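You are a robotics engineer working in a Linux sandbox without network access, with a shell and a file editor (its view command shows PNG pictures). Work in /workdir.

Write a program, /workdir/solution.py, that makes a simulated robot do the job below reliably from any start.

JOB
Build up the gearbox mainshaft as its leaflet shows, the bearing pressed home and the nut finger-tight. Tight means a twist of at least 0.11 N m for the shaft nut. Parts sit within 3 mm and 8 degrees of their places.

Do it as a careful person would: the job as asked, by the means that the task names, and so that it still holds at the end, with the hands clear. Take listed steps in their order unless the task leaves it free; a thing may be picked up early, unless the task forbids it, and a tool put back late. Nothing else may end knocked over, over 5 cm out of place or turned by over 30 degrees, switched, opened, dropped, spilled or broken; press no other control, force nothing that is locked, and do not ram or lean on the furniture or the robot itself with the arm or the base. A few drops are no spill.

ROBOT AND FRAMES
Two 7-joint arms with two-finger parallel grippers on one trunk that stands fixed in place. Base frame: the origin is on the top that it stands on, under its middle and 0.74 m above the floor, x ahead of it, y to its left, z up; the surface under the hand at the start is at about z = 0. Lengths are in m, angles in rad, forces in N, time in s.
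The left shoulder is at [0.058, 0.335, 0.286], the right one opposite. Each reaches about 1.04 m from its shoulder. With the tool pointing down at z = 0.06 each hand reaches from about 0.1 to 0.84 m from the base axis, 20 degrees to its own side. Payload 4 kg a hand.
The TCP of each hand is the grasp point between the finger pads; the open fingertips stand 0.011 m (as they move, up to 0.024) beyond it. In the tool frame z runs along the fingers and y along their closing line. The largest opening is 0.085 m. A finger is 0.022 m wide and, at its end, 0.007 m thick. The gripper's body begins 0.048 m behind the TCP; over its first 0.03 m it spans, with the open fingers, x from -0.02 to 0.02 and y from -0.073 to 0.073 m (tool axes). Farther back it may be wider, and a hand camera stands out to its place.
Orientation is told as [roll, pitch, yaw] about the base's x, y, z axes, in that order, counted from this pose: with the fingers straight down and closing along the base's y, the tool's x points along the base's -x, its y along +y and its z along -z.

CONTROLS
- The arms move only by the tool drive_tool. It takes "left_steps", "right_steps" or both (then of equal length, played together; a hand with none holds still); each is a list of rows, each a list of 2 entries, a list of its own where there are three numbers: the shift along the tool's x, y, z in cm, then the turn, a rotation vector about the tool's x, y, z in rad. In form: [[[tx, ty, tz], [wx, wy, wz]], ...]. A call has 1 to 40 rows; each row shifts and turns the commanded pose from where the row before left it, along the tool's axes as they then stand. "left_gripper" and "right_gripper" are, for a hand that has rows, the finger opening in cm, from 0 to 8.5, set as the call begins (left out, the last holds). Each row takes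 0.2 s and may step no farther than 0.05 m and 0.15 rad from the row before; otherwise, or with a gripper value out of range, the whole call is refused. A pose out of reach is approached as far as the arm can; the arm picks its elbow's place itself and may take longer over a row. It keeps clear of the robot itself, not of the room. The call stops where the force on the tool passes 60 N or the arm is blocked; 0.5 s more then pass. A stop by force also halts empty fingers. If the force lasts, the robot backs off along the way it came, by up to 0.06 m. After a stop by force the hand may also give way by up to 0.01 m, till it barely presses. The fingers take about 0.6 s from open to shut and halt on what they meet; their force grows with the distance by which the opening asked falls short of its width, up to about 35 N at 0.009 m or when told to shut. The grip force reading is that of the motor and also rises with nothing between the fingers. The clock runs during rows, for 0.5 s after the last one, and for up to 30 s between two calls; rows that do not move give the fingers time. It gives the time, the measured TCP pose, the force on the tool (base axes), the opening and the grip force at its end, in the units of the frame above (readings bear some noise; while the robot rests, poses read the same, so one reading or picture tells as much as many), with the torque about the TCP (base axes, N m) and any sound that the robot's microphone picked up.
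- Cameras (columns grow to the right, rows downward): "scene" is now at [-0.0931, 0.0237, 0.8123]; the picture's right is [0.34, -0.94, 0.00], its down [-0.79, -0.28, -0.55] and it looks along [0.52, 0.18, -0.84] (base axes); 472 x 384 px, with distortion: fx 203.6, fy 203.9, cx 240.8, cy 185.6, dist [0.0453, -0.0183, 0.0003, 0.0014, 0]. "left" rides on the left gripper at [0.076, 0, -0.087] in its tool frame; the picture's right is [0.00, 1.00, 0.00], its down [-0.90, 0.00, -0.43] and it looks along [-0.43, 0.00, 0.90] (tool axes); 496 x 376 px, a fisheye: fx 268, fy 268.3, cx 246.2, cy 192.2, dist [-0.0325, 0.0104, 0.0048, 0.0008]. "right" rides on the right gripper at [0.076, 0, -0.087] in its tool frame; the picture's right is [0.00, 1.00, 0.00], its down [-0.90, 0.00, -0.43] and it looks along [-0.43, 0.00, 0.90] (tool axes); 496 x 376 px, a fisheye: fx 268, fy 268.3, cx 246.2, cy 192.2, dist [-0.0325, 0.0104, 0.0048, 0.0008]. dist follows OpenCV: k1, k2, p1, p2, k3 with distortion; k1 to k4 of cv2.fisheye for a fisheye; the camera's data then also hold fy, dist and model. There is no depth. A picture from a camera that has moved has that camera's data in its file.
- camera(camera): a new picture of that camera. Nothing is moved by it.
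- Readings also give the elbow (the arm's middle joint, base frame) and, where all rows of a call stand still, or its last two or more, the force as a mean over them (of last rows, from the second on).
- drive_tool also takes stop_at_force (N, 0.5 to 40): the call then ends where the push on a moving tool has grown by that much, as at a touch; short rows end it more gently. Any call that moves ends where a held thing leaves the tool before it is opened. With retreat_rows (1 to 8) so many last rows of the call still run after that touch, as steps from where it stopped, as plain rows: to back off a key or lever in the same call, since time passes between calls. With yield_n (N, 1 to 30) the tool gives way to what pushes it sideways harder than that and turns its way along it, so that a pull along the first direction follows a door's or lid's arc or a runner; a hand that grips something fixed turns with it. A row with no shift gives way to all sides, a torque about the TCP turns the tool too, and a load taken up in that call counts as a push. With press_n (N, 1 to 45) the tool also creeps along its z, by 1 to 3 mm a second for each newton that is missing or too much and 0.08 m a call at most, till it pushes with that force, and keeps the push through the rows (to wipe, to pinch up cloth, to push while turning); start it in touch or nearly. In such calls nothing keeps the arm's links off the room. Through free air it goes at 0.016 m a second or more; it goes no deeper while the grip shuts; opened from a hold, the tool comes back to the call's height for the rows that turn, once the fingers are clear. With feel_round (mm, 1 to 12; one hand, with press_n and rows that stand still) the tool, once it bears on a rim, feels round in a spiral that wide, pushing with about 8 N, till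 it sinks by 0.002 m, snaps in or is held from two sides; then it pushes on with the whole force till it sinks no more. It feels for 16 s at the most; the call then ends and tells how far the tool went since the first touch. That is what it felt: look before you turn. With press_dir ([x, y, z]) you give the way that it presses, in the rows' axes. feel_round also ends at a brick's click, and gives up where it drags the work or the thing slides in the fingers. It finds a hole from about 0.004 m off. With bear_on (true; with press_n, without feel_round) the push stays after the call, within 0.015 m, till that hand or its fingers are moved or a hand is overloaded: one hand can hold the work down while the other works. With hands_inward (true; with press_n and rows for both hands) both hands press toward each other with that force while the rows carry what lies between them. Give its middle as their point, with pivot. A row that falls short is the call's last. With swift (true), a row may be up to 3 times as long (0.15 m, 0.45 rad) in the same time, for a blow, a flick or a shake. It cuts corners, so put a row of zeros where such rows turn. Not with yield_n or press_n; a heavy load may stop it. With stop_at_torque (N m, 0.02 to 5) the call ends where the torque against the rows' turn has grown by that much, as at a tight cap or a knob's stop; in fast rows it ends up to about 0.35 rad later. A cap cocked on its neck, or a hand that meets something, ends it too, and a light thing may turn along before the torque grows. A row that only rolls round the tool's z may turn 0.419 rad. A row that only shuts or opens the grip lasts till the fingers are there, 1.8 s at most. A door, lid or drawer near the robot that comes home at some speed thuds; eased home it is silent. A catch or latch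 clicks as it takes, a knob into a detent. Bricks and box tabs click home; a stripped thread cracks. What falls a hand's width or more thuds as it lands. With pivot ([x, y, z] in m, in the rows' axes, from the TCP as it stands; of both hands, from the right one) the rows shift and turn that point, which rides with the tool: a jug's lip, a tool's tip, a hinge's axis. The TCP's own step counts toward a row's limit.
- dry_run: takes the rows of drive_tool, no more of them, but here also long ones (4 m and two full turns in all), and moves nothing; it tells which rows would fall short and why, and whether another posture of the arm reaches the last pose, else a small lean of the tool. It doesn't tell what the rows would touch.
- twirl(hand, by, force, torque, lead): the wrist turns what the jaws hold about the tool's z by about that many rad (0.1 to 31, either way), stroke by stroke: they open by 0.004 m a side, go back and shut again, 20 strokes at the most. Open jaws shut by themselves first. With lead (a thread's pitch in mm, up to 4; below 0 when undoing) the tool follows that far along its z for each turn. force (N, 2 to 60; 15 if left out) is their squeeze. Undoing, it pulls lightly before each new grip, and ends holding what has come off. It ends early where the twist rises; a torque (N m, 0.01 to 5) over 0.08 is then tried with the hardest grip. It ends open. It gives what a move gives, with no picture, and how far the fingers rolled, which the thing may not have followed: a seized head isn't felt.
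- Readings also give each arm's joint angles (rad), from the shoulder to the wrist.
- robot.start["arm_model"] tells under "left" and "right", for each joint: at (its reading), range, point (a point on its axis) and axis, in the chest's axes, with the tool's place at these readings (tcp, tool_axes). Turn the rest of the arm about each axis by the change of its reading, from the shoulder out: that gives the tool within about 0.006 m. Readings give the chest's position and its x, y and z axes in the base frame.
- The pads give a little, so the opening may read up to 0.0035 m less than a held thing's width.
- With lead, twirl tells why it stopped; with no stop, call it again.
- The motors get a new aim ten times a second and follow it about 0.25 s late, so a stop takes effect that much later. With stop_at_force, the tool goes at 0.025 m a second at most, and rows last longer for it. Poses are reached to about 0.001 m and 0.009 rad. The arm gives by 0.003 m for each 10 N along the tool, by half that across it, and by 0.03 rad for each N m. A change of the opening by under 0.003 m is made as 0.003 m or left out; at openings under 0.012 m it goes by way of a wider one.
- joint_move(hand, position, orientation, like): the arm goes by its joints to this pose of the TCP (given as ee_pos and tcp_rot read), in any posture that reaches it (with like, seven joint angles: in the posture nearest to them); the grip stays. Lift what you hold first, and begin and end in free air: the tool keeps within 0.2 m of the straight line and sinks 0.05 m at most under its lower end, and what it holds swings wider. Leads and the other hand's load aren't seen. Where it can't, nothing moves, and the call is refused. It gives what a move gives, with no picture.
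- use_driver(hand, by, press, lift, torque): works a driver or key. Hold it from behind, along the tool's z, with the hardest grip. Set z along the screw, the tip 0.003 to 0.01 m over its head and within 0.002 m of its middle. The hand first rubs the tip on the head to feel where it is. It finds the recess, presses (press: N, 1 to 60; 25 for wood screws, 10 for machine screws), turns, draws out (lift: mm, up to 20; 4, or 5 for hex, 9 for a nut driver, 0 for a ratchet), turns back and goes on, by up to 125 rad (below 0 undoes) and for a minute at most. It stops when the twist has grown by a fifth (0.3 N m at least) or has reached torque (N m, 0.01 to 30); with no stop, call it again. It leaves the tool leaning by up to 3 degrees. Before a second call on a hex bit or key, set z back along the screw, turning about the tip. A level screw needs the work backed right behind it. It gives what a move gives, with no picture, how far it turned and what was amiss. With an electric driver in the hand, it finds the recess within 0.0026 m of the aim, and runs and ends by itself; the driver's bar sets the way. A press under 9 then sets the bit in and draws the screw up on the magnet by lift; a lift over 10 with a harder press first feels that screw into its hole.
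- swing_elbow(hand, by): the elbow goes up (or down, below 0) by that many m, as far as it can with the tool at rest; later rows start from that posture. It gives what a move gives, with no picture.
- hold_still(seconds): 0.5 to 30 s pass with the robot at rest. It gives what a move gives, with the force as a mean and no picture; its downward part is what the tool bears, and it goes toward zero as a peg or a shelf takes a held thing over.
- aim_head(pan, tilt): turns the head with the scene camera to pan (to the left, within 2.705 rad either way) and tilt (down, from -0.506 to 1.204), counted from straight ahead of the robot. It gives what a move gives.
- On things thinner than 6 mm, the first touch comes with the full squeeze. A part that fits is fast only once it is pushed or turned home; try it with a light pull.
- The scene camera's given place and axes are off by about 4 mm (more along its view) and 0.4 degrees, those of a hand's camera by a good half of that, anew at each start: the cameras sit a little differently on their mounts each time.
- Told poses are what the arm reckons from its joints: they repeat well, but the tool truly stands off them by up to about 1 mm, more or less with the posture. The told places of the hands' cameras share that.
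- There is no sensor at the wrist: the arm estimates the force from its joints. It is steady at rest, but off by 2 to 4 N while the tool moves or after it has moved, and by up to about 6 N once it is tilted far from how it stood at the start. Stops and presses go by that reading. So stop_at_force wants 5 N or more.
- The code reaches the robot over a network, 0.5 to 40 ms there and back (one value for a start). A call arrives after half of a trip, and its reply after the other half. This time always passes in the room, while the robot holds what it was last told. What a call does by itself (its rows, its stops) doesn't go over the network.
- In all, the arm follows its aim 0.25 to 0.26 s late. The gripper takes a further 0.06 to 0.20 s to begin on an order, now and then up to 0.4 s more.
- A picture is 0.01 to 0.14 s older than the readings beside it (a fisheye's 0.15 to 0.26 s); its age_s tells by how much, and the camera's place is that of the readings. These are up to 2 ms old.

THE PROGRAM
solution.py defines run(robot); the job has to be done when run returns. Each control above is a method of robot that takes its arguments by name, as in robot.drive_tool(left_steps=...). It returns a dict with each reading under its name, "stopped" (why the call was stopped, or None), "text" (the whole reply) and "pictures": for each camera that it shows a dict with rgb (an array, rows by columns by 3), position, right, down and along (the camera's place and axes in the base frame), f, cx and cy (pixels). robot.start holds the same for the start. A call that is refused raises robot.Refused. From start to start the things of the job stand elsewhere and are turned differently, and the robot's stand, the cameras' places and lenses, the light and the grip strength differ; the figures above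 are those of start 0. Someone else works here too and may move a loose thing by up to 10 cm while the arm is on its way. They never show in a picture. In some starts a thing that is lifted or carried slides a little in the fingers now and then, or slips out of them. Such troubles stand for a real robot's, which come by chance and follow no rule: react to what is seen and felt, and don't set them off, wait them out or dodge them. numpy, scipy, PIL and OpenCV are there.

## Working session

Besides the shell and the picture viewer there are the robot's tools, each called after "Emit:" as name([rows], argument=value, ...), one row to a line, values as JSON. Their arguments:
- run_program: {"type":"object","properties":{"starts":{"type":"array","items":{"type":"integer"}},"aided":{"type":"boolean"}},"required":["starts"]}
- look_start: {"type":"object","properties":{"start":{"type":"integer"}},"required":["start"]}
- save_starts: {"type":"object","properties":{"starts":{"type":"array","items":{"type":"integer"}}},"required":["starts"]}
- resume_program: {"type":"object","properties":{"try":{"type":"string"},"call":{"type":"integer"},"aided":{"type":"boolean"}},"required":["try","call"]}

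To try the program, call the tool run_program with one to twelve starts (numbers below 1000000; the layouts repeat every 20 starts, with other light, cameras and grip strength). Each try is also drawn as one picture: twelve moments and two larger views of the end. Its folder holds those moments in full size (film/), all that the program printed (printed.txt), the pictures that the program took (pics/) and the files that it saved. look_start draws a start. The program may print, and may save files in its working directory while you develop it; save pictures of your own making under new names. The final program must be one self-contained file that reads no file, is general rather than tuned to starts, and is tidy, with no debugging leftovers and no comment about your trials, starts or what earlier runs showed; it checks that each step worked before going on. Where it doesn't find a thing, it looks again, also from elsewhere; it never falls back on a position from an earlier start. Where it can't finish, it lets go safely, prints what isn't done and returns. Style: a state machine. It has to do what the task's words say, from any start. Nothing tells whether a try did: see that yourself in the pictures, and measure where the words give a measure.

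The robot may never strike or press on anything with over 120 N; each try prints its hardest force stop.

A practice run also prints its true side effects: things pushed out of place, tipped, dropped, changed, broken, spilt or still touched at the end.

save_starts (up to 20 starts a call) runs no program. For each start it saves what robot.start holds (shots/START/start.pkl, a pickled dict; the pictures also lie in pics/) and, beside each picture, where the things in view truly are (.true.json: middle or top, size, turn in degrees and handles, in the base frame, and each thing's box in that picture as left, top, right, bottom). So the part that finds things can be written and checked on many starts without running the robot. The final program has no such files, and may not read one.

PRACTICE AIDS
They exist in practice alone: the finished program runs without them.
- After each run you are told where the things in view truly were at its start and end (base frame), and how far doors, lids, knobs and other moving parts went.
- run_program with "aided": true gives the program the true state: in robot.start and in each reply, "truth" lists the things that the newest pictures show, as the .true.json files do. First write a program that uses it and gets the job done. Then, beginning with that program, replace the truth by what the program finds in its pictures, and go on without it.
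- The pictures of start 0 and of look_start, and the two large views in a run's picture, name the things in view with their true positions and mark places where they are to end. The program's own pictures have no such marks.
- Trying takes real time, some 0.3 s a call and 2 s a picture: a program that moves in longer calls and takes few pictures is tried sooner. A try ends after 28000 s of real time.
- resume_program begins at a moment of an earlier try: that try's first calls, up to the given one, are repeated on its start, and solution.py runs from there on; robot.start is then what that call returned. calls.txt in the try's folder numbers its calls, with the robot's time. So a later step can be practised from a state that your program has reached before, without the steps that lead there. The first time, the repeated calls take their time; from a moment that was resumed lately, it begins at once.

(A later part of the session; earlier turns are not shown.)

```bash
cd /workdir/dev; cat p0_head.py p6_job.py
```

```text
"""Builds up the gearbox mainshaft as its leaflet shows."""
from collections import namedtuple
from contextlib import suppress
from copy import copy
from functools import cached_property
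from itertools import product

import cv2
import numpy as np
from scipy.spatial.transform import Rotation

UP = np.array([0.0, 0.0, 1.0])
TOOL_AT_REST = np.diag([-1.0, 1.0, -1.0])
HAND_CAMERA = np.array([0.076, 0.0, -0.087])
HAND_CAMERA_AXES = np.array([[0.0, 1.0, 0.0], [-0.9026, 0.0, -0.4305], [-0.4305, 0.0, 0.9026]]).T
WRIST_TO_TCP = 0.309
MAT_TOP, PLATE_TOP, SHAFT_TOP, TALLEST = 0.012, 0.03, 0.196, 0.27
CARRY_HEIGHT, LOWEST_OVER_SHAFT, FARTHEST_BEHIND_MAT = 0.25, 0.153, 0.3
WIDE_OPEN, PRESS_OPENING = 0.085, 0.019
NUT_PITCH, NUT_TURN, NUT_TWIST = 1.5, 37.0, 0.25
LYING, STEEPEST_LEANS = 0.35, (-0.85, 1.0)
MAT_TINT = (-0.32, -0.21)
BARRED, EDGE_UNIT = 500, 4096


def unit(v):
    return v / np.linalg.norm(v)


def apart(a, b):
    """The distance of places as seen from above."""
    return np.linalg.norm(a[..., :2] - b[..., :2], axis=-1)


def wrap(angle, period=2 * np.pi):
    return (angle + period / 2) % period - period / 2


def rotation(vector):
    return Rotation.from_rotvec(vector).as_matrix()


def rotation_vector(matrix):
    return Rotation.from_matrix(matrix).as_rotvec()


def swing(start, end):
    """The shortest rotation vector that takes one direction to another."""
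    axis = np.cross(start, end)
    size = np.linalg.norm(axis)
    return axis * np.arctan2(size, start @ end) / max(size, 1e-12)


def tool_axes(heading, tilt=0.0):
    """Fingers down, camera toward heading; tilt swings the fingers to the camera's side."""
    return rotation(UP * heading) @ np.diag([1.0, -1.0, -1.0]) @ rotation([0.0, tilt, 0.0])


def split_axes(axes):
    """The heading of a tool's camera, and the swing of its fingers from straight down."""
    lean = swing(-UP, axes[:, 2])
    x = rotation(-lean) @ axes[:, 0]
    return np.arctan2(x[1], x[0]), lean


def fingertip(opening):
    """How far the fingertips stand beyond the TCP."""
    return np.sqrt(0.0567 ** 2 - (opening / 2 - 0.0055) ** 2) - 0.0323


# The leaflet's order, each part with the height of its foot once it is in place.
STEPS = ((COLLAR, 0.058), (BUSH, 0.064), (GOLDEN, 0.064), (COLLAR, 0.079), (DOUBLE, 0.085),
         (COLLAR, 0.119), (BUSH, 0.125), (BLACK, 0.125), (SMALL, 0.140), (COLLAR, 0.154),
         (BEARING, 0.162), (SLEEVE, 0.173), (NUT, 0.183))
LEAST_IN_PLACE = {COLLAR: 0.25, BUSH: 0.13, GOLDEN: 0.16, DOUBLE: 0.04, BLACK: 0.2, SMALL: 0.16,
                  BEARING: 0.14, SLEEVE: 0.24, NUT: 0.3}
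MOST_SETBACKS, MOST_PLANS, LEAST_LYING = 24, 60, 0.13


class Job:
    """The state machine: each state is a method that does one thing, checks it and returns the next state."""

    def __init__(self, robot):
        self.robot = robot
        self.arms = [Arm(robot, "left"), Arm(robot, "right")]
        self.arm, self.step, self.setbacks, self.surveys, self.bumps = self.arms[0], 0, 0, 0, 0
        self.mat = self.bench = self.known = self.shaft = self.spline_turn = self.heading = None
        self.part = self.grasp = self.hold = self.width = None
        self.candidates, self.doubted, self.taken_from = {}, [], np.full(2, np.inf)
        self.handled = self.felt_home = self.jogged = False
        self.nut_top = np.zeros(3)  # where the nut's top points, once that is known; in tool axes while it is held

    @property
    def kind(self):
        return STEPS[self.step][0]

    @property
    def seat(self):
        return STEPS[self.step][1]

    def run(self):
        state = self.find_mat
        while state:
            note(self, state)  #DBG
            try:
                state = state()
            except self.robot.Refused as refusal:
                state = self.setback(f"a move was refused: {refusal}", self.set_down if self.hold else self.survey)

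    def setback(self, why, state, weight=1):
        """Counts a thing that went wrong in this step and names the state that tries again."""
        print(f"{self.kind.name}: {why}")
        say("SETBACK", why)  #DBG
        self.setbacks += weight
        return state if self.setbacks <= MOST_SETBACKS else self.give_up

    def park(self, arm):
        """Takes an arm out of the way, and into a plain posture."""
        place = arm.within_reach(np.array([0.28, self.mat[1] + 0.6 * arm.sign, 0.38]), 0.33, 0.56)
        axes = tool_axes(arm.polar(place, tool_axes(0.0))[0])
        for height in (0.33, CARRY_HEIGHT, 0.0):
            if np.linalg.norm(place - arm.position) > 0.02 and arm.position[2] + height > CARRY_HEIGHT - 0.01:
                arm.drive(arm.route(place, axes, height))
        if arm.wound_up() and arm.position[2] > 0.3:
            say("unwind", arm.side, arm.position, arm.joints)  #DBG
            arm.unwind(place, axes)
            say("unwound", arm.position, arm.joints, arm.reply["stopped"])  #DBG

    def use(self, arm):
        if arm is not self.arm:
            self.park(self.arm)
            self.arm = arm

    def travel(self, clearance, position, axes, **options):
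        return self.arm.drive(clearance.route(self.arm, position, axes) + [(position, axes)], **options)

    def first_playable(self, clearance, plans):
        """The first of the plans (an arm, the poses it is to pass, anything else) that its arm can play."""
        failed = []
        for plan in plans:
            arm, poses = plan[:2]
            position, axes = poses[-1]
            if any(arm is other and np.linalg.norm(position - p) < 0.02 and np.linalg.norm(axes - a) < 0.33
                   for other, p, a in failed) or not all(arm.reaches(*pose) for pose in poses):
                continue
            self.use(arm)
            playable = arm.can_play(clearance.route(arm, *poses[0]) + poses[1:])
            if not playable and arm.wound_up():
                self.park(arm)
                playable = arm.can_play(clearance.route(arm, *poses[0]) + poses[1:])
            if playable:
                if failed: say("tried", len(failed))  #DBG
                return plan
            failed.append((arm, position, axes))
            if len(failed) == MOST_PLANS:
                break
        say("none playable", len(failed))  #DBG
        return None

    # Finding things

    def find_mat(self):
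        """Finds the green mat with the head's camera, and again once the arms are out of its sight."""
        cells = np.stack(np.meshgrid(np.arange(0.05, 0.7, 0.004), np.arange(-0.7, 0.9, 0.004), MAT_TOP), -1)[:, :, 0]
        for pan in (0.35, 0.35, -0.2, 0.9):
            self.robot.aim_head(pan=pan, tilt=1.05)
            picture = self.robot.camera(camera="scene")["pictures"]["scene"]
            view = View(picture, picture["position"], camera_axes(picture))
            red, green, blue = np.moveaxis(sample(view.rgb, view.project(cells)), -1, 0)
            patch = cells[largest_patch(cv2.morphologyEx(np.uint8((green > 1.2 * red) & (green > 1.05 * blue)),
                                                         cv2.MORPH_OPEN, disc(1)))]
            if len(patch) > 800:
                parked, self.mat = self.mat is not None, (patch.min(0) + patch.max(0)) / 2
                for arm in self.arms:
                    arm.farthest = self.mat[0] + FARTHEST_BEHIND_MAT
                    self.park(arm)
                if parked:
                    break
        return self.give_up if self.mat is None else self.survey

    def survey(self):
        """Pictures of the mat and its surroundings from above, from other places each time."""
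        spread = (1.0, 1.3, 0.8, 1.55)[self.surveys % 4]
        self.surveys += 1
        views, toward_left = [], self.arm.sign < 0
        if self.bench:
            self.bench.views.clear()
        if self.arm.wound_up():
            self.park(self.arm)
        for column, across in enumerate(np.linspace(-0.33, 0.33, 4)[::1 if toward_left else -1]):
            for ahead, tilt in ((-0.1, 0.0), (0.13, 0.3))[::-1 if column % 2 else 1]:
                place = np.r_[self.mat[:2] + (ahead, across * spread), 0.29]
                self.use(self.arms[int(place[1] < 0)])
                place, axes = self.arm.within_reach(place, 0.19 + 0.3 * tilt, 0.63), tool_axes(0.0, tilt)
                self.arm.drive(self.arm.route(place, axes, 0.29) + [(place, axes)], opening=WIDE_OPEN)
                views.append(self.arm.look())
        bench = Bench(views, self.known, self.handled)
        roundest = bench.cells.reshape(-1, 3)[np.argmax(bench.roundness(0.056) * bench.floors)]
        shaft, turn, match = max((find_stand(bench, guess) for guess in (roundest, self.shaft) if guess is not None),
                                 key=lambda fit: fit[2])
        say("stand", shaft, turn, match, bench.mat.centre, bench.mat.half)  #DBG
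        if match < 0.25:
            return self.setback("the shaft's stand is not seen", self.survey)
        bench.add_plate(shaft, turn)
        for arm in self.arms:
            bench.novelty[bench.around(arm.shoulder, 0.11) & ~bench.around(self.taken_from, 0.04)] = 0.0
        self.bench, self.known, self.candidates = bench, self.known or bench, {}
        self.shaft, self.spline_turn = shaft, turn + np.pi / 2
        return self.choose

    def sight(self, views, place, reach):
        """The part that is due as the views show it round a place, either way up."""
        kinds = (DOUBLE, UPTURNED_DOUBLE) if self.kind is DOUBLE else (self.kind,)
        part = max((Sighting(kind, views, self.bench, place, reach) for kind in kinds), key=lambda part: part.merit)
        if part.axes[:, 2] @ self.nut_top < -0.5:
            part.kind = UPTURNED_NUT
        return part

    def sight_all(self, places):
        """What the survey shows at these places, the likeliest last."""
        views = [self.bench.views_of(place) for place in places]
        parts = [self.sight(shown, place, 0.008) for shown, place in zip(views, places) if shown]
        return sorted(parts, key=lambda part: part.promise)

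    def doubts(self, part):
        """A weight for each time that what lies there has failed to be the part that is due."""
        return [weight for place, weight in self.doubted if apart(part.centre, place) < 0.007]

    def choose(self):
        """Takes the likeliest part of the kind that is due among those not ruled out yet."""
        kind, bench = self.kind, self.bench
        if kind not in self.candidates:
            taken = [(self.shaft, 0.035)] + [(arm.shoulder, 0.075) for arm in self.arms]
            self.candidates[kind] = self.sight_all([place for place in bench.places(kind, 18)
                                                    if all(apart(place, middle) > radius for middle, radius in taken)])
            if self.handled and kind.radius < 0.02:
                self.candidates[kind] += self.sight_all(self.shaft * [1, 1, 0] + ring(0.042, PLATE_TOP, 18)[1:])[-1:]
            self.candidates[kind].sort(key=lambda part: part.promise - sum(self.doubts(part)))  #DBG
            say("candidates", [(round(float(part.merit), 2), round(float(part.novelty), 1)) if part.novelty else round(float(part.promise), 2) for part in self.candidates[kind][::-1][:5]])  #DBG
        if not self.candidates[kind]:
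            return self.setback("not found", self.survey)
        self.candidates[kind].sort(key=lambda part: part.promise - sum(self.doubts(part)))
        self.part = self.candidates[kind].pop()
        return self.inspect

    def reject(self, why, weight=0.2, outdated=False):
        """Turns to the next candidate; after a new survey if the last is outdated, and every few times."""
        self.doubted.append((self.part.centre, weight))
        if weight < 0.2:
            self.candidates.get(self.kind, []).append(self.part)
        return self.setback(why, self.survey if outdated or len(self.doubted) % 3 == 2 else self.choose)

    def doubt(self, why):
        """Looks at the candidate anew, unless it has failed before."""
        if self.doubts(self.part):
            return self.reject(why)
        self.doubted.append((self.part.centre, 0.2))
        return self.setback(why, self.inspect)

    def inspect(self):
        """Looks straight at the part's face from nearby, with the hand that is to take it."""
        part, grasp = self.part, self.plan_grasp(self.arms)
        if not grasp:
            return self.reject("out of reach")
        clearance, plans = Clearance(self.bench, self.shaft), []
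        frame = rotation(swing(UP, part.axes[:, 2]) * min(1.0, 0.4 / (part.tilt + 1e-9)) * (not part.lying))
        distances = 0.14, 0.17, 0.21, 0.27, 0.36
        for heading, tilt, distance in product(np.arange(24) * np.pi / 12, (0.0, 0.25, 0.5), distances):
            for lean in ((0.0, 0.0, 0.0), *ring(0.3, count=4)[1:]):
                axes = frame @ rotation(lean) @ tool_axes(heading, tilt)
                position = part.top + distance * (frame @ rotation(lean))[:, 2] - axes @ HAND_CAMERA
                effort = (40 * distance ** 2 + 4 * tilt + 8 * np.linalg.norm(lean)
                          + 0.2 * np.linalg.norm(axes - grasp.axes) + 9 * (axes[2, 2] > -0.6))
                plans.append((position, axes, effort))
        positions, axes, efforts = map(np.array, zip(*plans))
        costs = clearance.cost(positions, axes, WIDE_OPEN)
        plan = self.first_playable(clearance, ((self.arm, [(positions[i], axes[i])], i)
                                               for i in np.argsort(efforts + costs) if costs[i] < 5))
        if plan: say("from", positions[plan[2]], "cost", costs[plan[2]], "effort", efforts[plan[2]])  #DBG
        if not plan or not self.travel(clearance, *plan[1][0], opening=WIDE_OPEN):
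            return self.reject("no way to look at it")
        view = self.arm.look()
        self.bench.carve(view)
        seen = self.sight([view], part.centre, 0.012)
        say("look", *against_truth(seen))  #DBG
        shortfall = self.shortfall(seen)
        if shortfall > 0:
            gone = sample(view.ground, view.project(part.centre + ring(0.8 * self.kind.radius)))[:, 0].mean() > 0.7
            weight = np.clip(2.5 * shortfall + 0.07 * len(self.doubts(part)), 0.05, 0.35)
            return self.reject("has been moved" if gone else "something else lies there", weight, gone)
        self.part = seen
        return self.approach

    def shortfall(self, part):
        """How much merit a close look lacks: outright, or against a part of about that size that is due later.

        Less is asked of a candidate that comes up again because there is no better one.
        """
        looks = len(self.doubts(part))
        least = max(part.least - 0.04 * looks, LEAST_LYING if part.lying else -1.0)
        for kind in {kind for kind, _ in STEPS[self.step:]} - {self.kind}:
            if abs(kind.radius - self.kind.radius) < 0.0045:
                rival = Sighting(kind, part.views, self.bench, part.centre, 0.004)
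                flatless = kind is NUT and rival.looks_round()
< truncated lines 305-395 >
...rm.position, arm.axes), self.nut_top @ arm.axes
        say("closed", arm.opening, "off", 1000 * (arm.position - grasp.position), "hold", 1000 * self.hold.top, round(self.hold.tilt, 3))  #DBG
        arm.move(arm.position + 0.008 * (UP if self.part.lying else self.part.axes[:, 2]), arm.axes, 0.004)
        arm.move(grasp.hover + 0.008 * UP, grasp.axes, 0.015)
        if self.slipped():
            return self.recover
        squarely = not self.part.tilt and abs(self.hold.tilt) < 0.1
        return self.aim if squarely and self.works_over_shaft(arm) else self.set_down

    def slipped(self):
        return self.arm.opening < self.width - 0.003

    def recover(self):
        """After a slip in free air: stands the part down if the fingers still have it, else looks for it."""
        self.arm.wait()
        self.width = self.arm.opening
        if self.width > 0.006:
            return self.setback("sits askew in the fingers", self.set_down)
        self.hold, self.nut_top = None, np.zeros(3)
        return self.setback("slipped out of the fingers", self.survey)

    def set_down(self):
        """Stands the held part on the mat, where it can be taken squarely."""
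        spot = self.stand_on_mat()
        if spot is None:
            return self.recover if self.slipped() else self.give_up
        self.part, self.setbacks = self.part.stood_at(spot), self.setbacks + 1
        return self.inspect if self.setbacks <= MOST_SETBACKS else self.give_up

    def stand_on_mat(self):
        """Puts the held part on the roomiest spot of the mat, and returns that spot."""
        arm, hold, bench, kind = self.arm, self.hold, self.bench, self.kind
        clearance = Clearance(bench, self.shaft)
        free = np.uint8((clearance.maps[..., 0] == 0) & (bench.floors == MAT_TOP))
        room = (cv2.distanceTransform(free, cv2.DIST_L2, 5) * bench.STEP)[::8, ::8].ravel()
        spots = bench.cells[::8, ::8].reshape(-1, 3)
        easy = np.any([np.abs(apart(spots, taker.shoulder) - 0.43) < 0.17
                       for taker in self.arms if self.works_over_shaft(taker)], 0)
        worth = np.minimum(room, 0.06) - 0.03 * ~easy
        options = [(spots[i], *hold.resting(spots[i], heading), heading, worth[i])
                   for i in np.flatnonzero(room > kind.radius + 0.006) for heading in np.arange(12) * np.pi / 6]
        if not options:
            return None
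        spots, positions, axes, headings, worth = map(np.array, zip(*options))
        costs = clearance.cost(positions + 0.002 * UP, axes, kind.opening) - 100 * worth
        for lean in (-0.6, 0.6) if hold.kind in UPTURNED else ():
            regrasps = np.array([tool_axes(heading, lean) for heading in headings])
            costs += clearance.cost(spots + 0.06 * UP - 0.02 * regrasps[:, :, 2], regrasps, kind.opening)
            costs += [10 * (not arm.reaches(spot, a) or not arm.reaches(spot - 0.12 * a[:, 2], a))
                      for spot, a in zip(spots, regrasps)]
        costs += 0.1 * np.linalg.norm(axes - arm.axes, axis=(1, 2)) + np.linalg.norm(positions - arm.position, axis=1)
        plans = ((arm, [(positions[i] + 0.04 * UP, axes[i]), (positions[i], axes[i])], spots[i])
                 for i in np.argsort(costs))
        plan = self.first_playable(clearance, plans)
        if not plan:
            return None
        _, (above, (position, axes)), spot = plan
        say("set down", spot)  #DBG
        if not self.travel(clearance, *above) or self.slipped():
            return None
        if arm.feel(position + 0.01 * UP, axes):
            arm.feel(position - 0.008 * UP, axes)
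        arm.wait(opening=kind.opening)
        self.hold, self.nut_top = None, axes @ self.nut_top
        arm.move(arm.position - 0.06 * axes[:, 2], axes, 0.015)
        return spot

    # Putting it on the shaft

    def aim(self):
        """Measures the shaft's tip and the part in the hand from beside the shaft."""
        arm, clearance, plans = self.arm, Clearance(self.bench, self.shaft), []
        first = self.spline_turn - self.hold.turn if self.kind in SPLINED else 0.0
        for heading in first + np.arange(6) * np.pi / 3:
            axes = tool_axes(heading)
            poses = [(self.shaft + UP * 0.053 - axes[:, 0] * back, axes) for back in (0.076, 0.03)]
            poses += [(np.r_[self.shaft[:2], z], axes) for z in (0.24, LOWEST_OVER_SHAFT)]
            plans.append((arm, poses, heading))
        plan = self.first_playable(clearance, sorted(plans, key=lambda plan: abs(abs(arm.roll_at(*plan[1][2])) - 1.0)))
        if not plan:
            return self.setback("this hand can't reach the shaft", self.set_down)
        _, poses, self.heading = plan
        views = []
        for pose in poses[:2]:
            arrived = arm.move(*pose) if views else self.travel(clearance, *pose)
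            if self.slipped():
                return self.recover
            if not arrived:
                return self.setback("the way to the shaft is barred", self.aim)
            views.append(arm.look())
        tip, match = find_tip(views, self.shaft)
        say("tip", 1000 * (tip - true_shaft()), round(match, 2))  #DBG
        if match < 0.15:
            self.stand_on_mat()
            return self.give_up if self.hold else self.setback("the shaft's tip is not where it was", self.survey)
        hold, match = self.hold.remeasured(views)
        in_hand(self, hold, match)  #DBG
        if self.kind in SPLINED:
            self.heading -= hold.turn - self.hold.turn
        self.shaft, self.hold = tip, hold
        if abs(hold.tilt) > 0.15 or abs(hold.top[0]) > 0.006:
            return self.setback("has slid in the fingers", self.set_down)
        return self.thread

    def nudges(self):
        """Shifts and turns to try, the likeliest first."""
        turns = [(np.zeros(3), turn) for turn in (0.14, -0.14, 0.28, -0.28, 0.42, -0.42, 0.52) if self.kind in SPLINED]
        near, far = ([(shift, 0.0) for shift in ring(radius, count=6)[1:]] for radius in (0.0012, 0.0024))
        return [(np.zeros(3), 0.0)] + turns[:2] + near + turns[2:] + far

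    def pose_on_shaft(self, height, shift=0.0, turn=0.0):
        return self.hold.pose(self.shaft + shift + UP * (height - SHAFT_TOP), self.heading + turn)

    def thread(self):
        """Lowers the part over the shaft; where it catches, it is lifted, nudged and lowered again."""
        arm, hold, kind = self.arm, self.hold, self.kind
        rest = self.seat + {BEARING: 0.001, NUT: 0.009}.get(kind, 0.0)
        lowest = max(rest - 0.003, LOWEST_OVER_SHAFT - hold.foot[2])
        height, self.felt_home, self.jogged = SHAFT_TOP + 0.002, False, False
        for nudge in self.nudges():
            arm.move(*self.pose_on_shaft(height + 0.006, *nudge), 0.02)
            arm.move(*self.pose_on_shaft(height + 0.003, *nudge), 0.002)
            for stage in [z for z in (0.186, 0.166) if lowest + 0.006 < z < height] + [lowest]:
                if self.slipped() or not arm.feel(*self.pose_on_shaft(stage, *nudge)):
                    break
            if self.slipped():
                return self.setback("slipped out over the shaft", self.release)
            height = (arm.position + arm.axes @ hold.foot)[2] - self.shaft[2] + SHAFT_TOP
            say("foot at", round(1000 * height, 1), "of", round(1000 * max(rest, lowest), 1), "nudge", 1000 * nudge[0], nudge[1])  #DBG
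            if height < max(rest, lowest) + 0.0025:
                self.felt_home = True
                return self.tighten if kind is NUT else self.release
            arm.move(*self.pose_on_shaft(height + 0.004, *nudge), 0.002)
        arm.move(*self.pose_on_shaft(SHAFT_TOP + 0.015), 0.01)
        return self.setback("does not go on", self.set_down)

    def release(self):
        self.arm.wait(opening=self.kind.opening)
        self.hold, self.nut_top = None, np.zeros(3)
        if not self.felt_home:
            return self.jog
        return self.press if self.kind is BEARING else self.check

    def over_shaft(self, height, heading):
        """The pose of the tool straight over the shaft, with the TCP at a height."""
        return self.shaft + UP * (height - SHAFT_TOP), tool_axes(heading)

    def come_over_shaft(self):
        """Brings the empty hand over the shaft's tip, unless it is there already."""
        if apart(self.arm.position, self.shaft) > 0.01:
            clearance = Clearance(self.bench, self.shaft)
            self.travel(clearance, *self.over_shaft(0.24, self.heading), opening=self.kind.opening)

    def press(self):
        """Pushes the bearing home with a fingertip on either side of the shaft."""
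        arm, top = self.arm, self.seat + BEARING.height + fingertip(PRESS_OPENING)
        self.come_over_shaft()
        arm.move(*self.over_shaft(top + 0.012, self.heading), 0.01)
        arm.wait(opening=PRESS_OPENING)
        arm.move(*self.over_shaft(top + 0.007, self.heading), 0.002)
        arm.feel(*self.over_shaft(top - 0.004, self.heading))
        touch = arm.position[2]
        for force in (35, 45):
            arm.wait(10, press_n=force)
            say("pressed", force, "touch", round(1000 * (touch - top), 1), "sank", round(1000 * (touch - arm.position[2]), 2), "snap" in arm.reply["text"])  #DBG
            self.felt_home = "snap" in arm.reply["text"] or touch - arm.position[2] > 0.0009
            if self.felt_home:
                break
        arm.move(*self.over_shaft(top + 0.012, self.heading), 0.005, opening=PRESS_OPENING + 0.008)
        return self.check if self.felt_home else self.setback("does not go home", self.check)

    def tighten(self):
        """Runs the nut down until the twist rises, and tries that once more."""
        arm, turned, stops = self.arm, 0.0, 0
        seated = self.seat + NUT.height - NUT.bite + fingertip(NUT.grip)
        arm.wait(3, press_n=8, feel_round=3)
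        say("felt round", round(1000 * (arm.position[2] - seated - self.shaft[2] + SHAFT_TOP), 1), arm.reply["stopped"])  #DBG
        if self.hold and arm.position[2] < self.over_shaft(seated + 0.003, 0.0)[0][2]:
            return self.setback("slides over the thread", self.draw_off)
        while stops < 2 and arm.opening > NUT.grip / 2:
            if turned > 1.6 * NUT_TURN:
                return self.setback("turns freely", self.draw_off)
            rolled, stopped = arm.twirl(9)
            say("twirl", rolled, round(1000 * (arm.position[2] - seated - self.shaft[2] + SHAFT_TOP), 1), (1000 * (arm.position - self.shaft)[:2]).round(1), (arm.reply["stopped"] or "")[:50], true_nut(arm))  #DBG
            turned += max(rolled, 1.0)
            stops = stops * (rolled < 1.0) + stopped
            left = NUT_PITCH / 1000 * max(NUT_TURN - turned, 0.0) / (2 * np.pi) if self.hold else 0.0
            arm.move(*self.over_shaft(seated + left, split_axes(arm.axes)[0]), 0.004)
        arm.wait(opening=NUT.opening)
        self.hold, self.nut_top, self.felt_home = None, np.zeros(3), stops == 2
        return self.check if self.felt_home else self.setback("was lost while turning", self.jog, 4)

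    def draw_off(self):
        """Lifts off a nut whose thread does not take, so that it can be turned over."""
        arm = self.arm
        arm.wait(opening=0.0)
        self.width, self.hold, self.felt_home = arm.opening, None, False
        if self.width < NUT.grip / 2 or not arm.feel(*self.over_shaft(0.235, split_axes(arm.axes)[0])):
            arm.wait(opening=NUT.opening)
            return self.setback("does not come off", self.jog, 8)
        self.hold, self.nut_top = Hold(NUT, UP * (fingertip(NUT.grip) - NUT.bite), 0.0, 0.0), -UP @ arm.axes
        return self.set_down

    def seen_in_place(self):
        """Whether a look from one of several sides shows the part in its place on the shaft."""
        arm, kind, clearance = self.arm, self.kind, Clearance(self.bench, self.shaft)
        for turn in (0.0, 1.0, -1.0, 2.0):
            axes = tool_axes(self.heading + turn)
            position = np.r_[self.shaft[:2], self.seat + kind.height + 0.06] + 0.07 * axes[:, 0]
            if self.first_playable(clearance, [(arm, [(position, axes)])]):
                self.travel(clearance, position, axes, opening=WIDE_OPEN)
                match = match_on_shaft(kind, arm.look(), self.shaft, self.seat)
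                seat_log(self, match)  #DBG
                if match > LEAST_IN_PLACE[kind]:
                    return True
        return False

    def check(self):
        """Goes on once the part is seen in its place, or was felt to go there and does not hang."""
        seen = self.seen_in_place()
        if not seen and not self.jogged:
            return self.setback("is not seen in its place", self.jog)
        if self.felt_home or seen and self.kind not in (BEARING, NUT):
            return self.next_step
        if seen and self.kind is BEARING:
            return self.press
        return self.setback("is not on the shaft", self.survey)

    def jog(self):
        """Feels for the part above its place; if it hangs there, turns it bit by bit until it drops."""
        arm, kind, self.jogged = self.arm, self.kind, True
        lowest = self.seat + kind.height + (-0.005 if kind is NUT else 0.003)
        self.come_over_shaft()
        for level in sorted({max(level, lowest) for level in (0.166, 0.135)}, reverse=True):
            height = level + fingertip(kind.grip)
            arm.feel(*self.over_shaft(height, self.heading))
            for turn in np.arange(1, 13) * 0.11:
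                arm.wait(opening=kind.grip - 0.009)
                hangs = arm.opening > kind.grip - 0.0035
                say("jog", level, round(turn, 2), arm.opening, true_part(self))  #DBG
                if hangs and kind is NUT:
                    return self.tighten
                if hangs:
                    self.felt_home = False
                    arm.move(*self.over_shaft(height, self.heading + turn))
                arm.wait(opening=kind.opening)
                if not hangs:
                    break
            else:
                return self.setback("hangs above its place", self.jog)
        return self.check

    def next_step(self):
        self.step, self.setbacks, self.doubted, self.handled = self.step + 1, 0, [], False
        return self.choose if self.step < len(STEPS) else self.finish

    def finish(self):
        self.park(self.arm)
        print("The mainshaft is built up.")

    def give_up(self):
        """Puts down what the hand holds, clears the bench and tells what is left to do."""
        try:
            if self.hold:
                self.stand_on_mat()
            if self.mat is not None:
                self.park(self.arm)
        except self.robot.Refused as refusal:
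            print(f"The hand could not be cleared: {refusal}")
        print("Not done: " + ", ".join(kind.name for kind, _ in STEPS[self.step:]))


def run(robot):
    try:  #DBG
        Job(robot).run()  #DBG
    finally:  #DBG
        dump()  #DBG
#FIN    Job(robot).run()
```

```bash
cd /workdir/dev; sed -n 228,330p p6_job.py; cat p3_arm.py
```

```text
        """
        looks = len(self.doubts(part))
        least = max(part.least - 0.04 * looks, LEAST_LYING if part.lying else -1.0)
        for kind in {kind for kind, _ in STEPS[self.step:]} - {self.kind}:
            if abs(kind.radius - self.kind.radius) < 0.0045:
                rival = Sighting(kind, part.views, self.bench, part.centre, 0.004)
                flatless = kind is NUT and rival.looks_round()
                if rival.tilt < 0.25 and rival.merit > rival.least + 0.03 and not flatless:
                    least = max(least, rival.merit - 0.03 - 0.08 * looks)
        return least - part.merit

    # Taking a part

    def works_over_shaft(self, arm):
        return apart(self.shaft, arm.shoulder) < 0.6

    def plan_grasp(self, arms, steadiness=0.15):
        """The best way for one of the arms to take the part; steadiness weighs against turning the hand.

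        After a finger has met something, every other try is made with the fingers less far open,
        and a lying part is sooner taken by its ends.
        """
        part, ways, ranked = self.part, [(self.part, 0.0)], []
        if part.lying:
            ways += [(part.flipped(), 0.0), (part.by_its_ends(), 24 / (1 + self.bumps))]
        clearance = Clearance(self.bench, self.shaft, part)
        for way, detour in ways:
            options, opening = grasp_options(way), way.kind.opening - 0.008 * (self.bumps % 2)
            if not options:
                continue
            positions, axes, costs = map(np.array, zip(*options))
            hovers = positions - 0.06 * axes[:, :, 2]
            costs += detour + 0.1 * clearance.cost(positions, axes, way.kind.grip)
            for places, share in ((positions, 1.0), ((positions + hovers) / 2, 0.5), (hovers, 0.5)):
                costs += share * clearance.cost(places, axes, opening)
            for arm in arms:
                effort = 0.4 * (arm is not self.arm) + 2 * (not self.works_over_shaft(arm))
                effort += 20 * max(apart(part.centre, arm.shoulder) - 0.6, 0.0)
                turning = steadiness * np.linalg.norm(axes - arm.axes, axis=(1, 2))
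                ranked += [(cost, arm, Grasp(positions[i], axes[i], hovers[i], opening, way, clearance))
                           for i, cost in enumerate(costs + effort + turning) if cost < BARRED]
        ranked.sort(key=lambda entry: entry[0])
        plan = self.first_playable(clearance, ((arm, [(grasp.hover, grasp.axes), (grasp.position, grasp.axes)], grasp)
                                               for _, arm, grasp in ranked))
        if plan: g = plan[2]; say("grasp", self.arm.side, g.position, "heading", round(split_axes(g.axes)[0], 2), "tilt", round(Hold.after_closing(g.part, g.position, g.axes).tilt, 2), "U" * (g.part.kind in UPTURNED) + "ENDS" * (g.part.kind.sides == 2), "lean", round(np.arccos(min(1, -g.axes[2, 2])), 2), "cost", round(min(c for c, _, o in ranked if o is g), 1))  #DBG
        return plan and plan[2]

    def approach(self):
        """Hovers over the part, and measures it again from there."""
        arm, close_view, view = self.arm, self.part.views[0], None
        for steadiness in (0.15, 1.0, 3.0, 9.0):
            self.grasp = grasp = self.plan_grasp([arm], steadiness)
            if not grasp:
                return self.setback("out of this hand's reach", self.inspect)
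            away, turn = np.linalg.norm(grasp.hover - arm.position), np.linalg.norm(grasp.axes - arm.axes)
            if view and away < 0.02 and turn < 0.4:
                return self.take
            line = arm.line(grasp.hover, grasp.axes) + [(grasp.hover, grasp.axes)]
            crowding = grasp.clearance.cost(*map(np.array, zip(*line)), arm.opening).max()
            if crowding < 1 and away < 0.15 and turn < 1.5 and arm.can_play(line):
                arrived = arm.drive(line, opening=grasp.opening)
            else:
                arrived = self.travel(grasp.clearance, grasp.hover, grasp.axes, opening=grasp.opening)
            if not arrived:
                return self.setback("the way to it is barred", self.inspect)
            view = arm.look()
            seen = self.sight([close_view, view], self.part.centre, 0.005) if self.part.faces(view) else self.part
            say("hover", *against_truth(seen))  #DBG
            if seen.vanished(view):
                return self.doubt("is not as it was seen")
            self.part = seen
        return self.doubt("its pose stays unsure")

    def take(self):
        """Feels down to the part, grips it and lifts it."""
        arm, grasp, kind = self.arm, self.grasp, self.grasp.part.kind
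        along = grasp.axes[:, 2]
        arm.move(grasp.position - 0.045 * along, grasp.axes, 0.015)
        arm.move(grasp.position - 0.022 * along, grasp.axes, 0.015)
        if arm.feel(grasp.position - 0.01 * along, grasp.axes):
            arm.feel(grasp.position, grasp.axes)
        if (grasp.position - arm.position) @ along > 0.003:
            for side in (-1, 1):
                tip = arm.position + arm.axes @ [0.0, side * (grasp.opening / 2 + 0.004), fingertip(grasp.opening)]
                self.bench.clutter[self.bench.around(tip, 0.008)] = 1.0
            arm.move(grasp.hover, grasp.axes, 0.015)
            self.bumps += 1
            return self.setback("a finger met something", self.inspect)
        arm.wait(opening=0.0)
        self.width = arm.opening
        if not kind.grip - 0.0035 < self.width < kind.grip + 0.003:
            say("closed", arm.opening)  #DBG
            arm.wait(opening=grasp.opening)
            arm.move(grasp.hover, grasp.axes, 0.015)
            return self.doubt("the grip is not as wide as the part")
        self.known, self.taken_from, self.handled, self.bumps = self.bench, self.part.centre, True, 0
        self.bench.remove(self.part)
        self.hold, self.nut_top = Hold.after_closing(grasp.part, arm.position, arm.axes), self.nut_top @ arm.axes
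        say("closed", arm.opening, "off", 1000 * (arm.position - grasp.position), "hold", 1000 * self.hold.top, round(self.hold.tilt, 3))  #DBG
        arm.move(arm.position + 0.008 * (UP if self.part.lying else self.part.axes[:, 2]), arm.axes, 0.004)
        arm.move(grasp.hover + 0.008 * UP, grasp.axes, 0.015)
        if self.slipped():
            return self.recover
class Arm:
    """One arm with its gripper and camera. Every move starts from the measured pose."""

    def __init__(self, robot, side):
        self.robot, self.side, self.sign = robot, side, 1 if side == "left" else -1
        model = robot.start["arm_model"][side]
        self.shoulder = np.array(model["point"][1]) + robot.start["chest position"]
        self.roll_sense = np.sign(model["axis"][6][2])
        self.eye, self.open_pictures, self.farthest = HAND_CAMERA, [], np.inf
        self.read(robot.start)

    def read(self, reply):
        self.reply = reply
        self.position = np.array(reply[self.side + "_ee_pos"])
        turn = Rotation.from_euler("xyz", reply[self.side + "_tcp_rot"]).as_matrix()
        self.axes = turn @ TOOL_AT_REST
        self.opening = reply[self.side + "_finger_gap"]
        self.joints = reply[self.side + "_joint angles"]
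        self.roll = self.roll_sense * self.joints[6]

    def look(self):
        reply = self.robot.camera(camera=self.side)
        picture = reply["pictures"][self.side]
        if self.opening > WIDE_OPEN - 0.001 and len(self.open_pictures) < 5:
            self.open_pictures.append(picture)
            self.eye = find_eye(self.open_pictures)
        record(self, reply)  #DBG
        tool = self.position, self.axes
        return View(picture, self.position + self.axes @ self.eye, self.axes @ HAND_CAMERA_AXES, tool)

    def polar(self, position, axes):
        """Bearing, distance and height of the wrist from the shoulder."""
        wrist = position - WRIST_TO_TCP * axes[:, 2] - self.shoulder
        return np.array([np.arctan2(wrist[1], wrist[0]), np.hypot(wrist[0], wrist[1]), wrist[2]])

    def roll_at(self, position, axes):
        return wrap(split_axes(axes)[0] - self.polar(position, axes)[0])

    def reaches(self, position, axes):
        bearing, out, height = self.polar(position, axes)
        return (0.258 < np.hypot(out, height) < 0.715 and out > 0.165 and abs(bearing) < 1.9
                and abs(self.roll_at(position, axes)) < 2.5)

    def wound_up(self):
        """Whether the joints of the shoulder have turned far against each other."""
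        return abs(self.joints[0] + self.sign * self.polar(self.position, self.axes)[0]) > 1.3

    def unwind(self, position, axes):
        """Goes by the joints to a pose, in the plain posture with the elbow up."""
        plain = [-self.sign * self.polar(position, axes)[0], 0.4, 0.0, 1.4, 0.0, 1.35, 0.0]
        orientation = Rotation.from_matrix(axes @ TOOL_AT_REST).as_euler("xyz")
        with suppress(self.robot.Refused):
            self.read(self.robot.joint_move(hand=self.side, position=position.tolist(),
                                            orientation=orientation.tolist(), like=plain))

    def within_reach(self, position, nearest, farthest):
        """The place drawn in or pushed out until its distance from the shoulder suits."""
        offset = (position - self.shoulder) * [1, 1, 0]
        return position - offset + unit(offset) * np.clip(np.linalg.norm(offset), nearest, farthest)

    def line(self, position, axes, step=0.04, start=None):
        """Poses along a straight line."""
        origin, origin_axes = start or (self.position, self.axes)
        turn = rotation_vector(axes @ origin_axes.T)
        count = int(max(np.linalg.norm(position - origin) / step, np.linalg.norm(turn) / 0.13)) + 1
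        return [(origin + s * (position - origin), rotation(s * turn) @ origin_axes)
                for s in np.arange(1, count + 1) / count]

    def arc(self, start, end):
        """Poses along a way round the shoulder on which the wrist does not wind up."""
        first, last = (np.r_[self.polar(p, a)[:2], p[2], self.roll_at(p, a), split_axes(a)[1]] for p, a in (start, end))
        first[3] = self.roll + wrap(first[3] - self.roll)
        for count in range(1, 80):
            poses = []
            for bearing, out, height, roll, *lean in np.linspace(first, last, count + 1):
                a = rotation(lean) @ tool_axes(bearing + roll)
                p = self.shoulder + out * np.array([np.cos(bearing), np.sin(bearing), 0.0]) + WRIST_TO_TCP * a[:, 2]
                poses.append((np.r_[p[:2], height], a))
            if all(np.linalg.norm(q - p) < 0.045 and np.trace(a.T @ b) > 1 + 2 * np.cos(0.14)
                   for (p, a), (q, b) in pairwise(poses)):
                break
        return poses[1:]

    def route(self, position, axes, height):
        """Poses that go up to a height, across without swinging out to the wall, and down."""
        first, last = (np.r_[p[:2], max(p[2], height)] for p in (self.position, position))
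        bounds = max(self.farthest, first[0], last[0]), np.inf, np.inf
        across = [(np.minimum(p, bounds), a) for p, a in self.arc((first, self.axes), (last, axes))]
        return self.line(first, self.axes) + across + self.line(position, axes, start=(last, axes))

    def steps(self, poses):
        rows = [[(100 * a.T @ (q - p)).tolist(), rotation_vector(a.T @ b).tolist()]
                for (p, a), (q, b) in pairwise([(self.position, self.axes)] + poses)]
        return {self.side + "_steps": rows}

    def can_play(self, poses):
        sparse = poses[::-(len(poses) // 40 + 1)][::-1]
        try:
            return dry_log(self.robot.dry_run(**self.steps(sparse))["text"], poses)  #DBG
#FIN            return "fall short" not in self.robot.dry_run(**self.steps(sparse))["text"]
        except self.robot.Refused:
            return False

    def drive(self, poses, opening=None, **options):
        """Plays the poses; returns whether the last one was reached."""
        if opening is not None:
            options[self.side + "_gripper"] = 100 * float(np.clip(opening, 0.0, WIDE_OPEN))
        for first in range(0, len(poses), 40):
            self.read(self.robot.drive_tool(**self.steps(poses[first:first + 40]), **options))
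            heard(self)  #DBG
            if self.reply["stopped"] or "out of reach" in self.reply["text"]:
                return False
        return True

    def move(self, position, axes, step=0.04, **options):
        """Goes straight to a pose and lets the arm come to rest."""
        return self.drive(self.line(position, axes, step) + [(position, axes)], **options)

    def feel(self, position, axes):
        """Goes slowly to a pose, but no farther than to a touch."""
        return self.drive(self.line(position, axes, 0.004), stop_at_force=6)

    def twirl(self, angle):
        """Turns the held nut along its thread; returns how far it turned and whether the twist stopped it."""
        self.read(self.robot.twirl(hand=self.side, by=angle, lead=NUT_PITCH * np.sign(angle), torque=NUT_TWIST))
        return self.reply["fingers rolled"], "twist" in (self.reply["stopped"] or "")

    def wait(self, rows=2, **options):
        self.drive([(self.position, self.axes)] * rows, **options)
```

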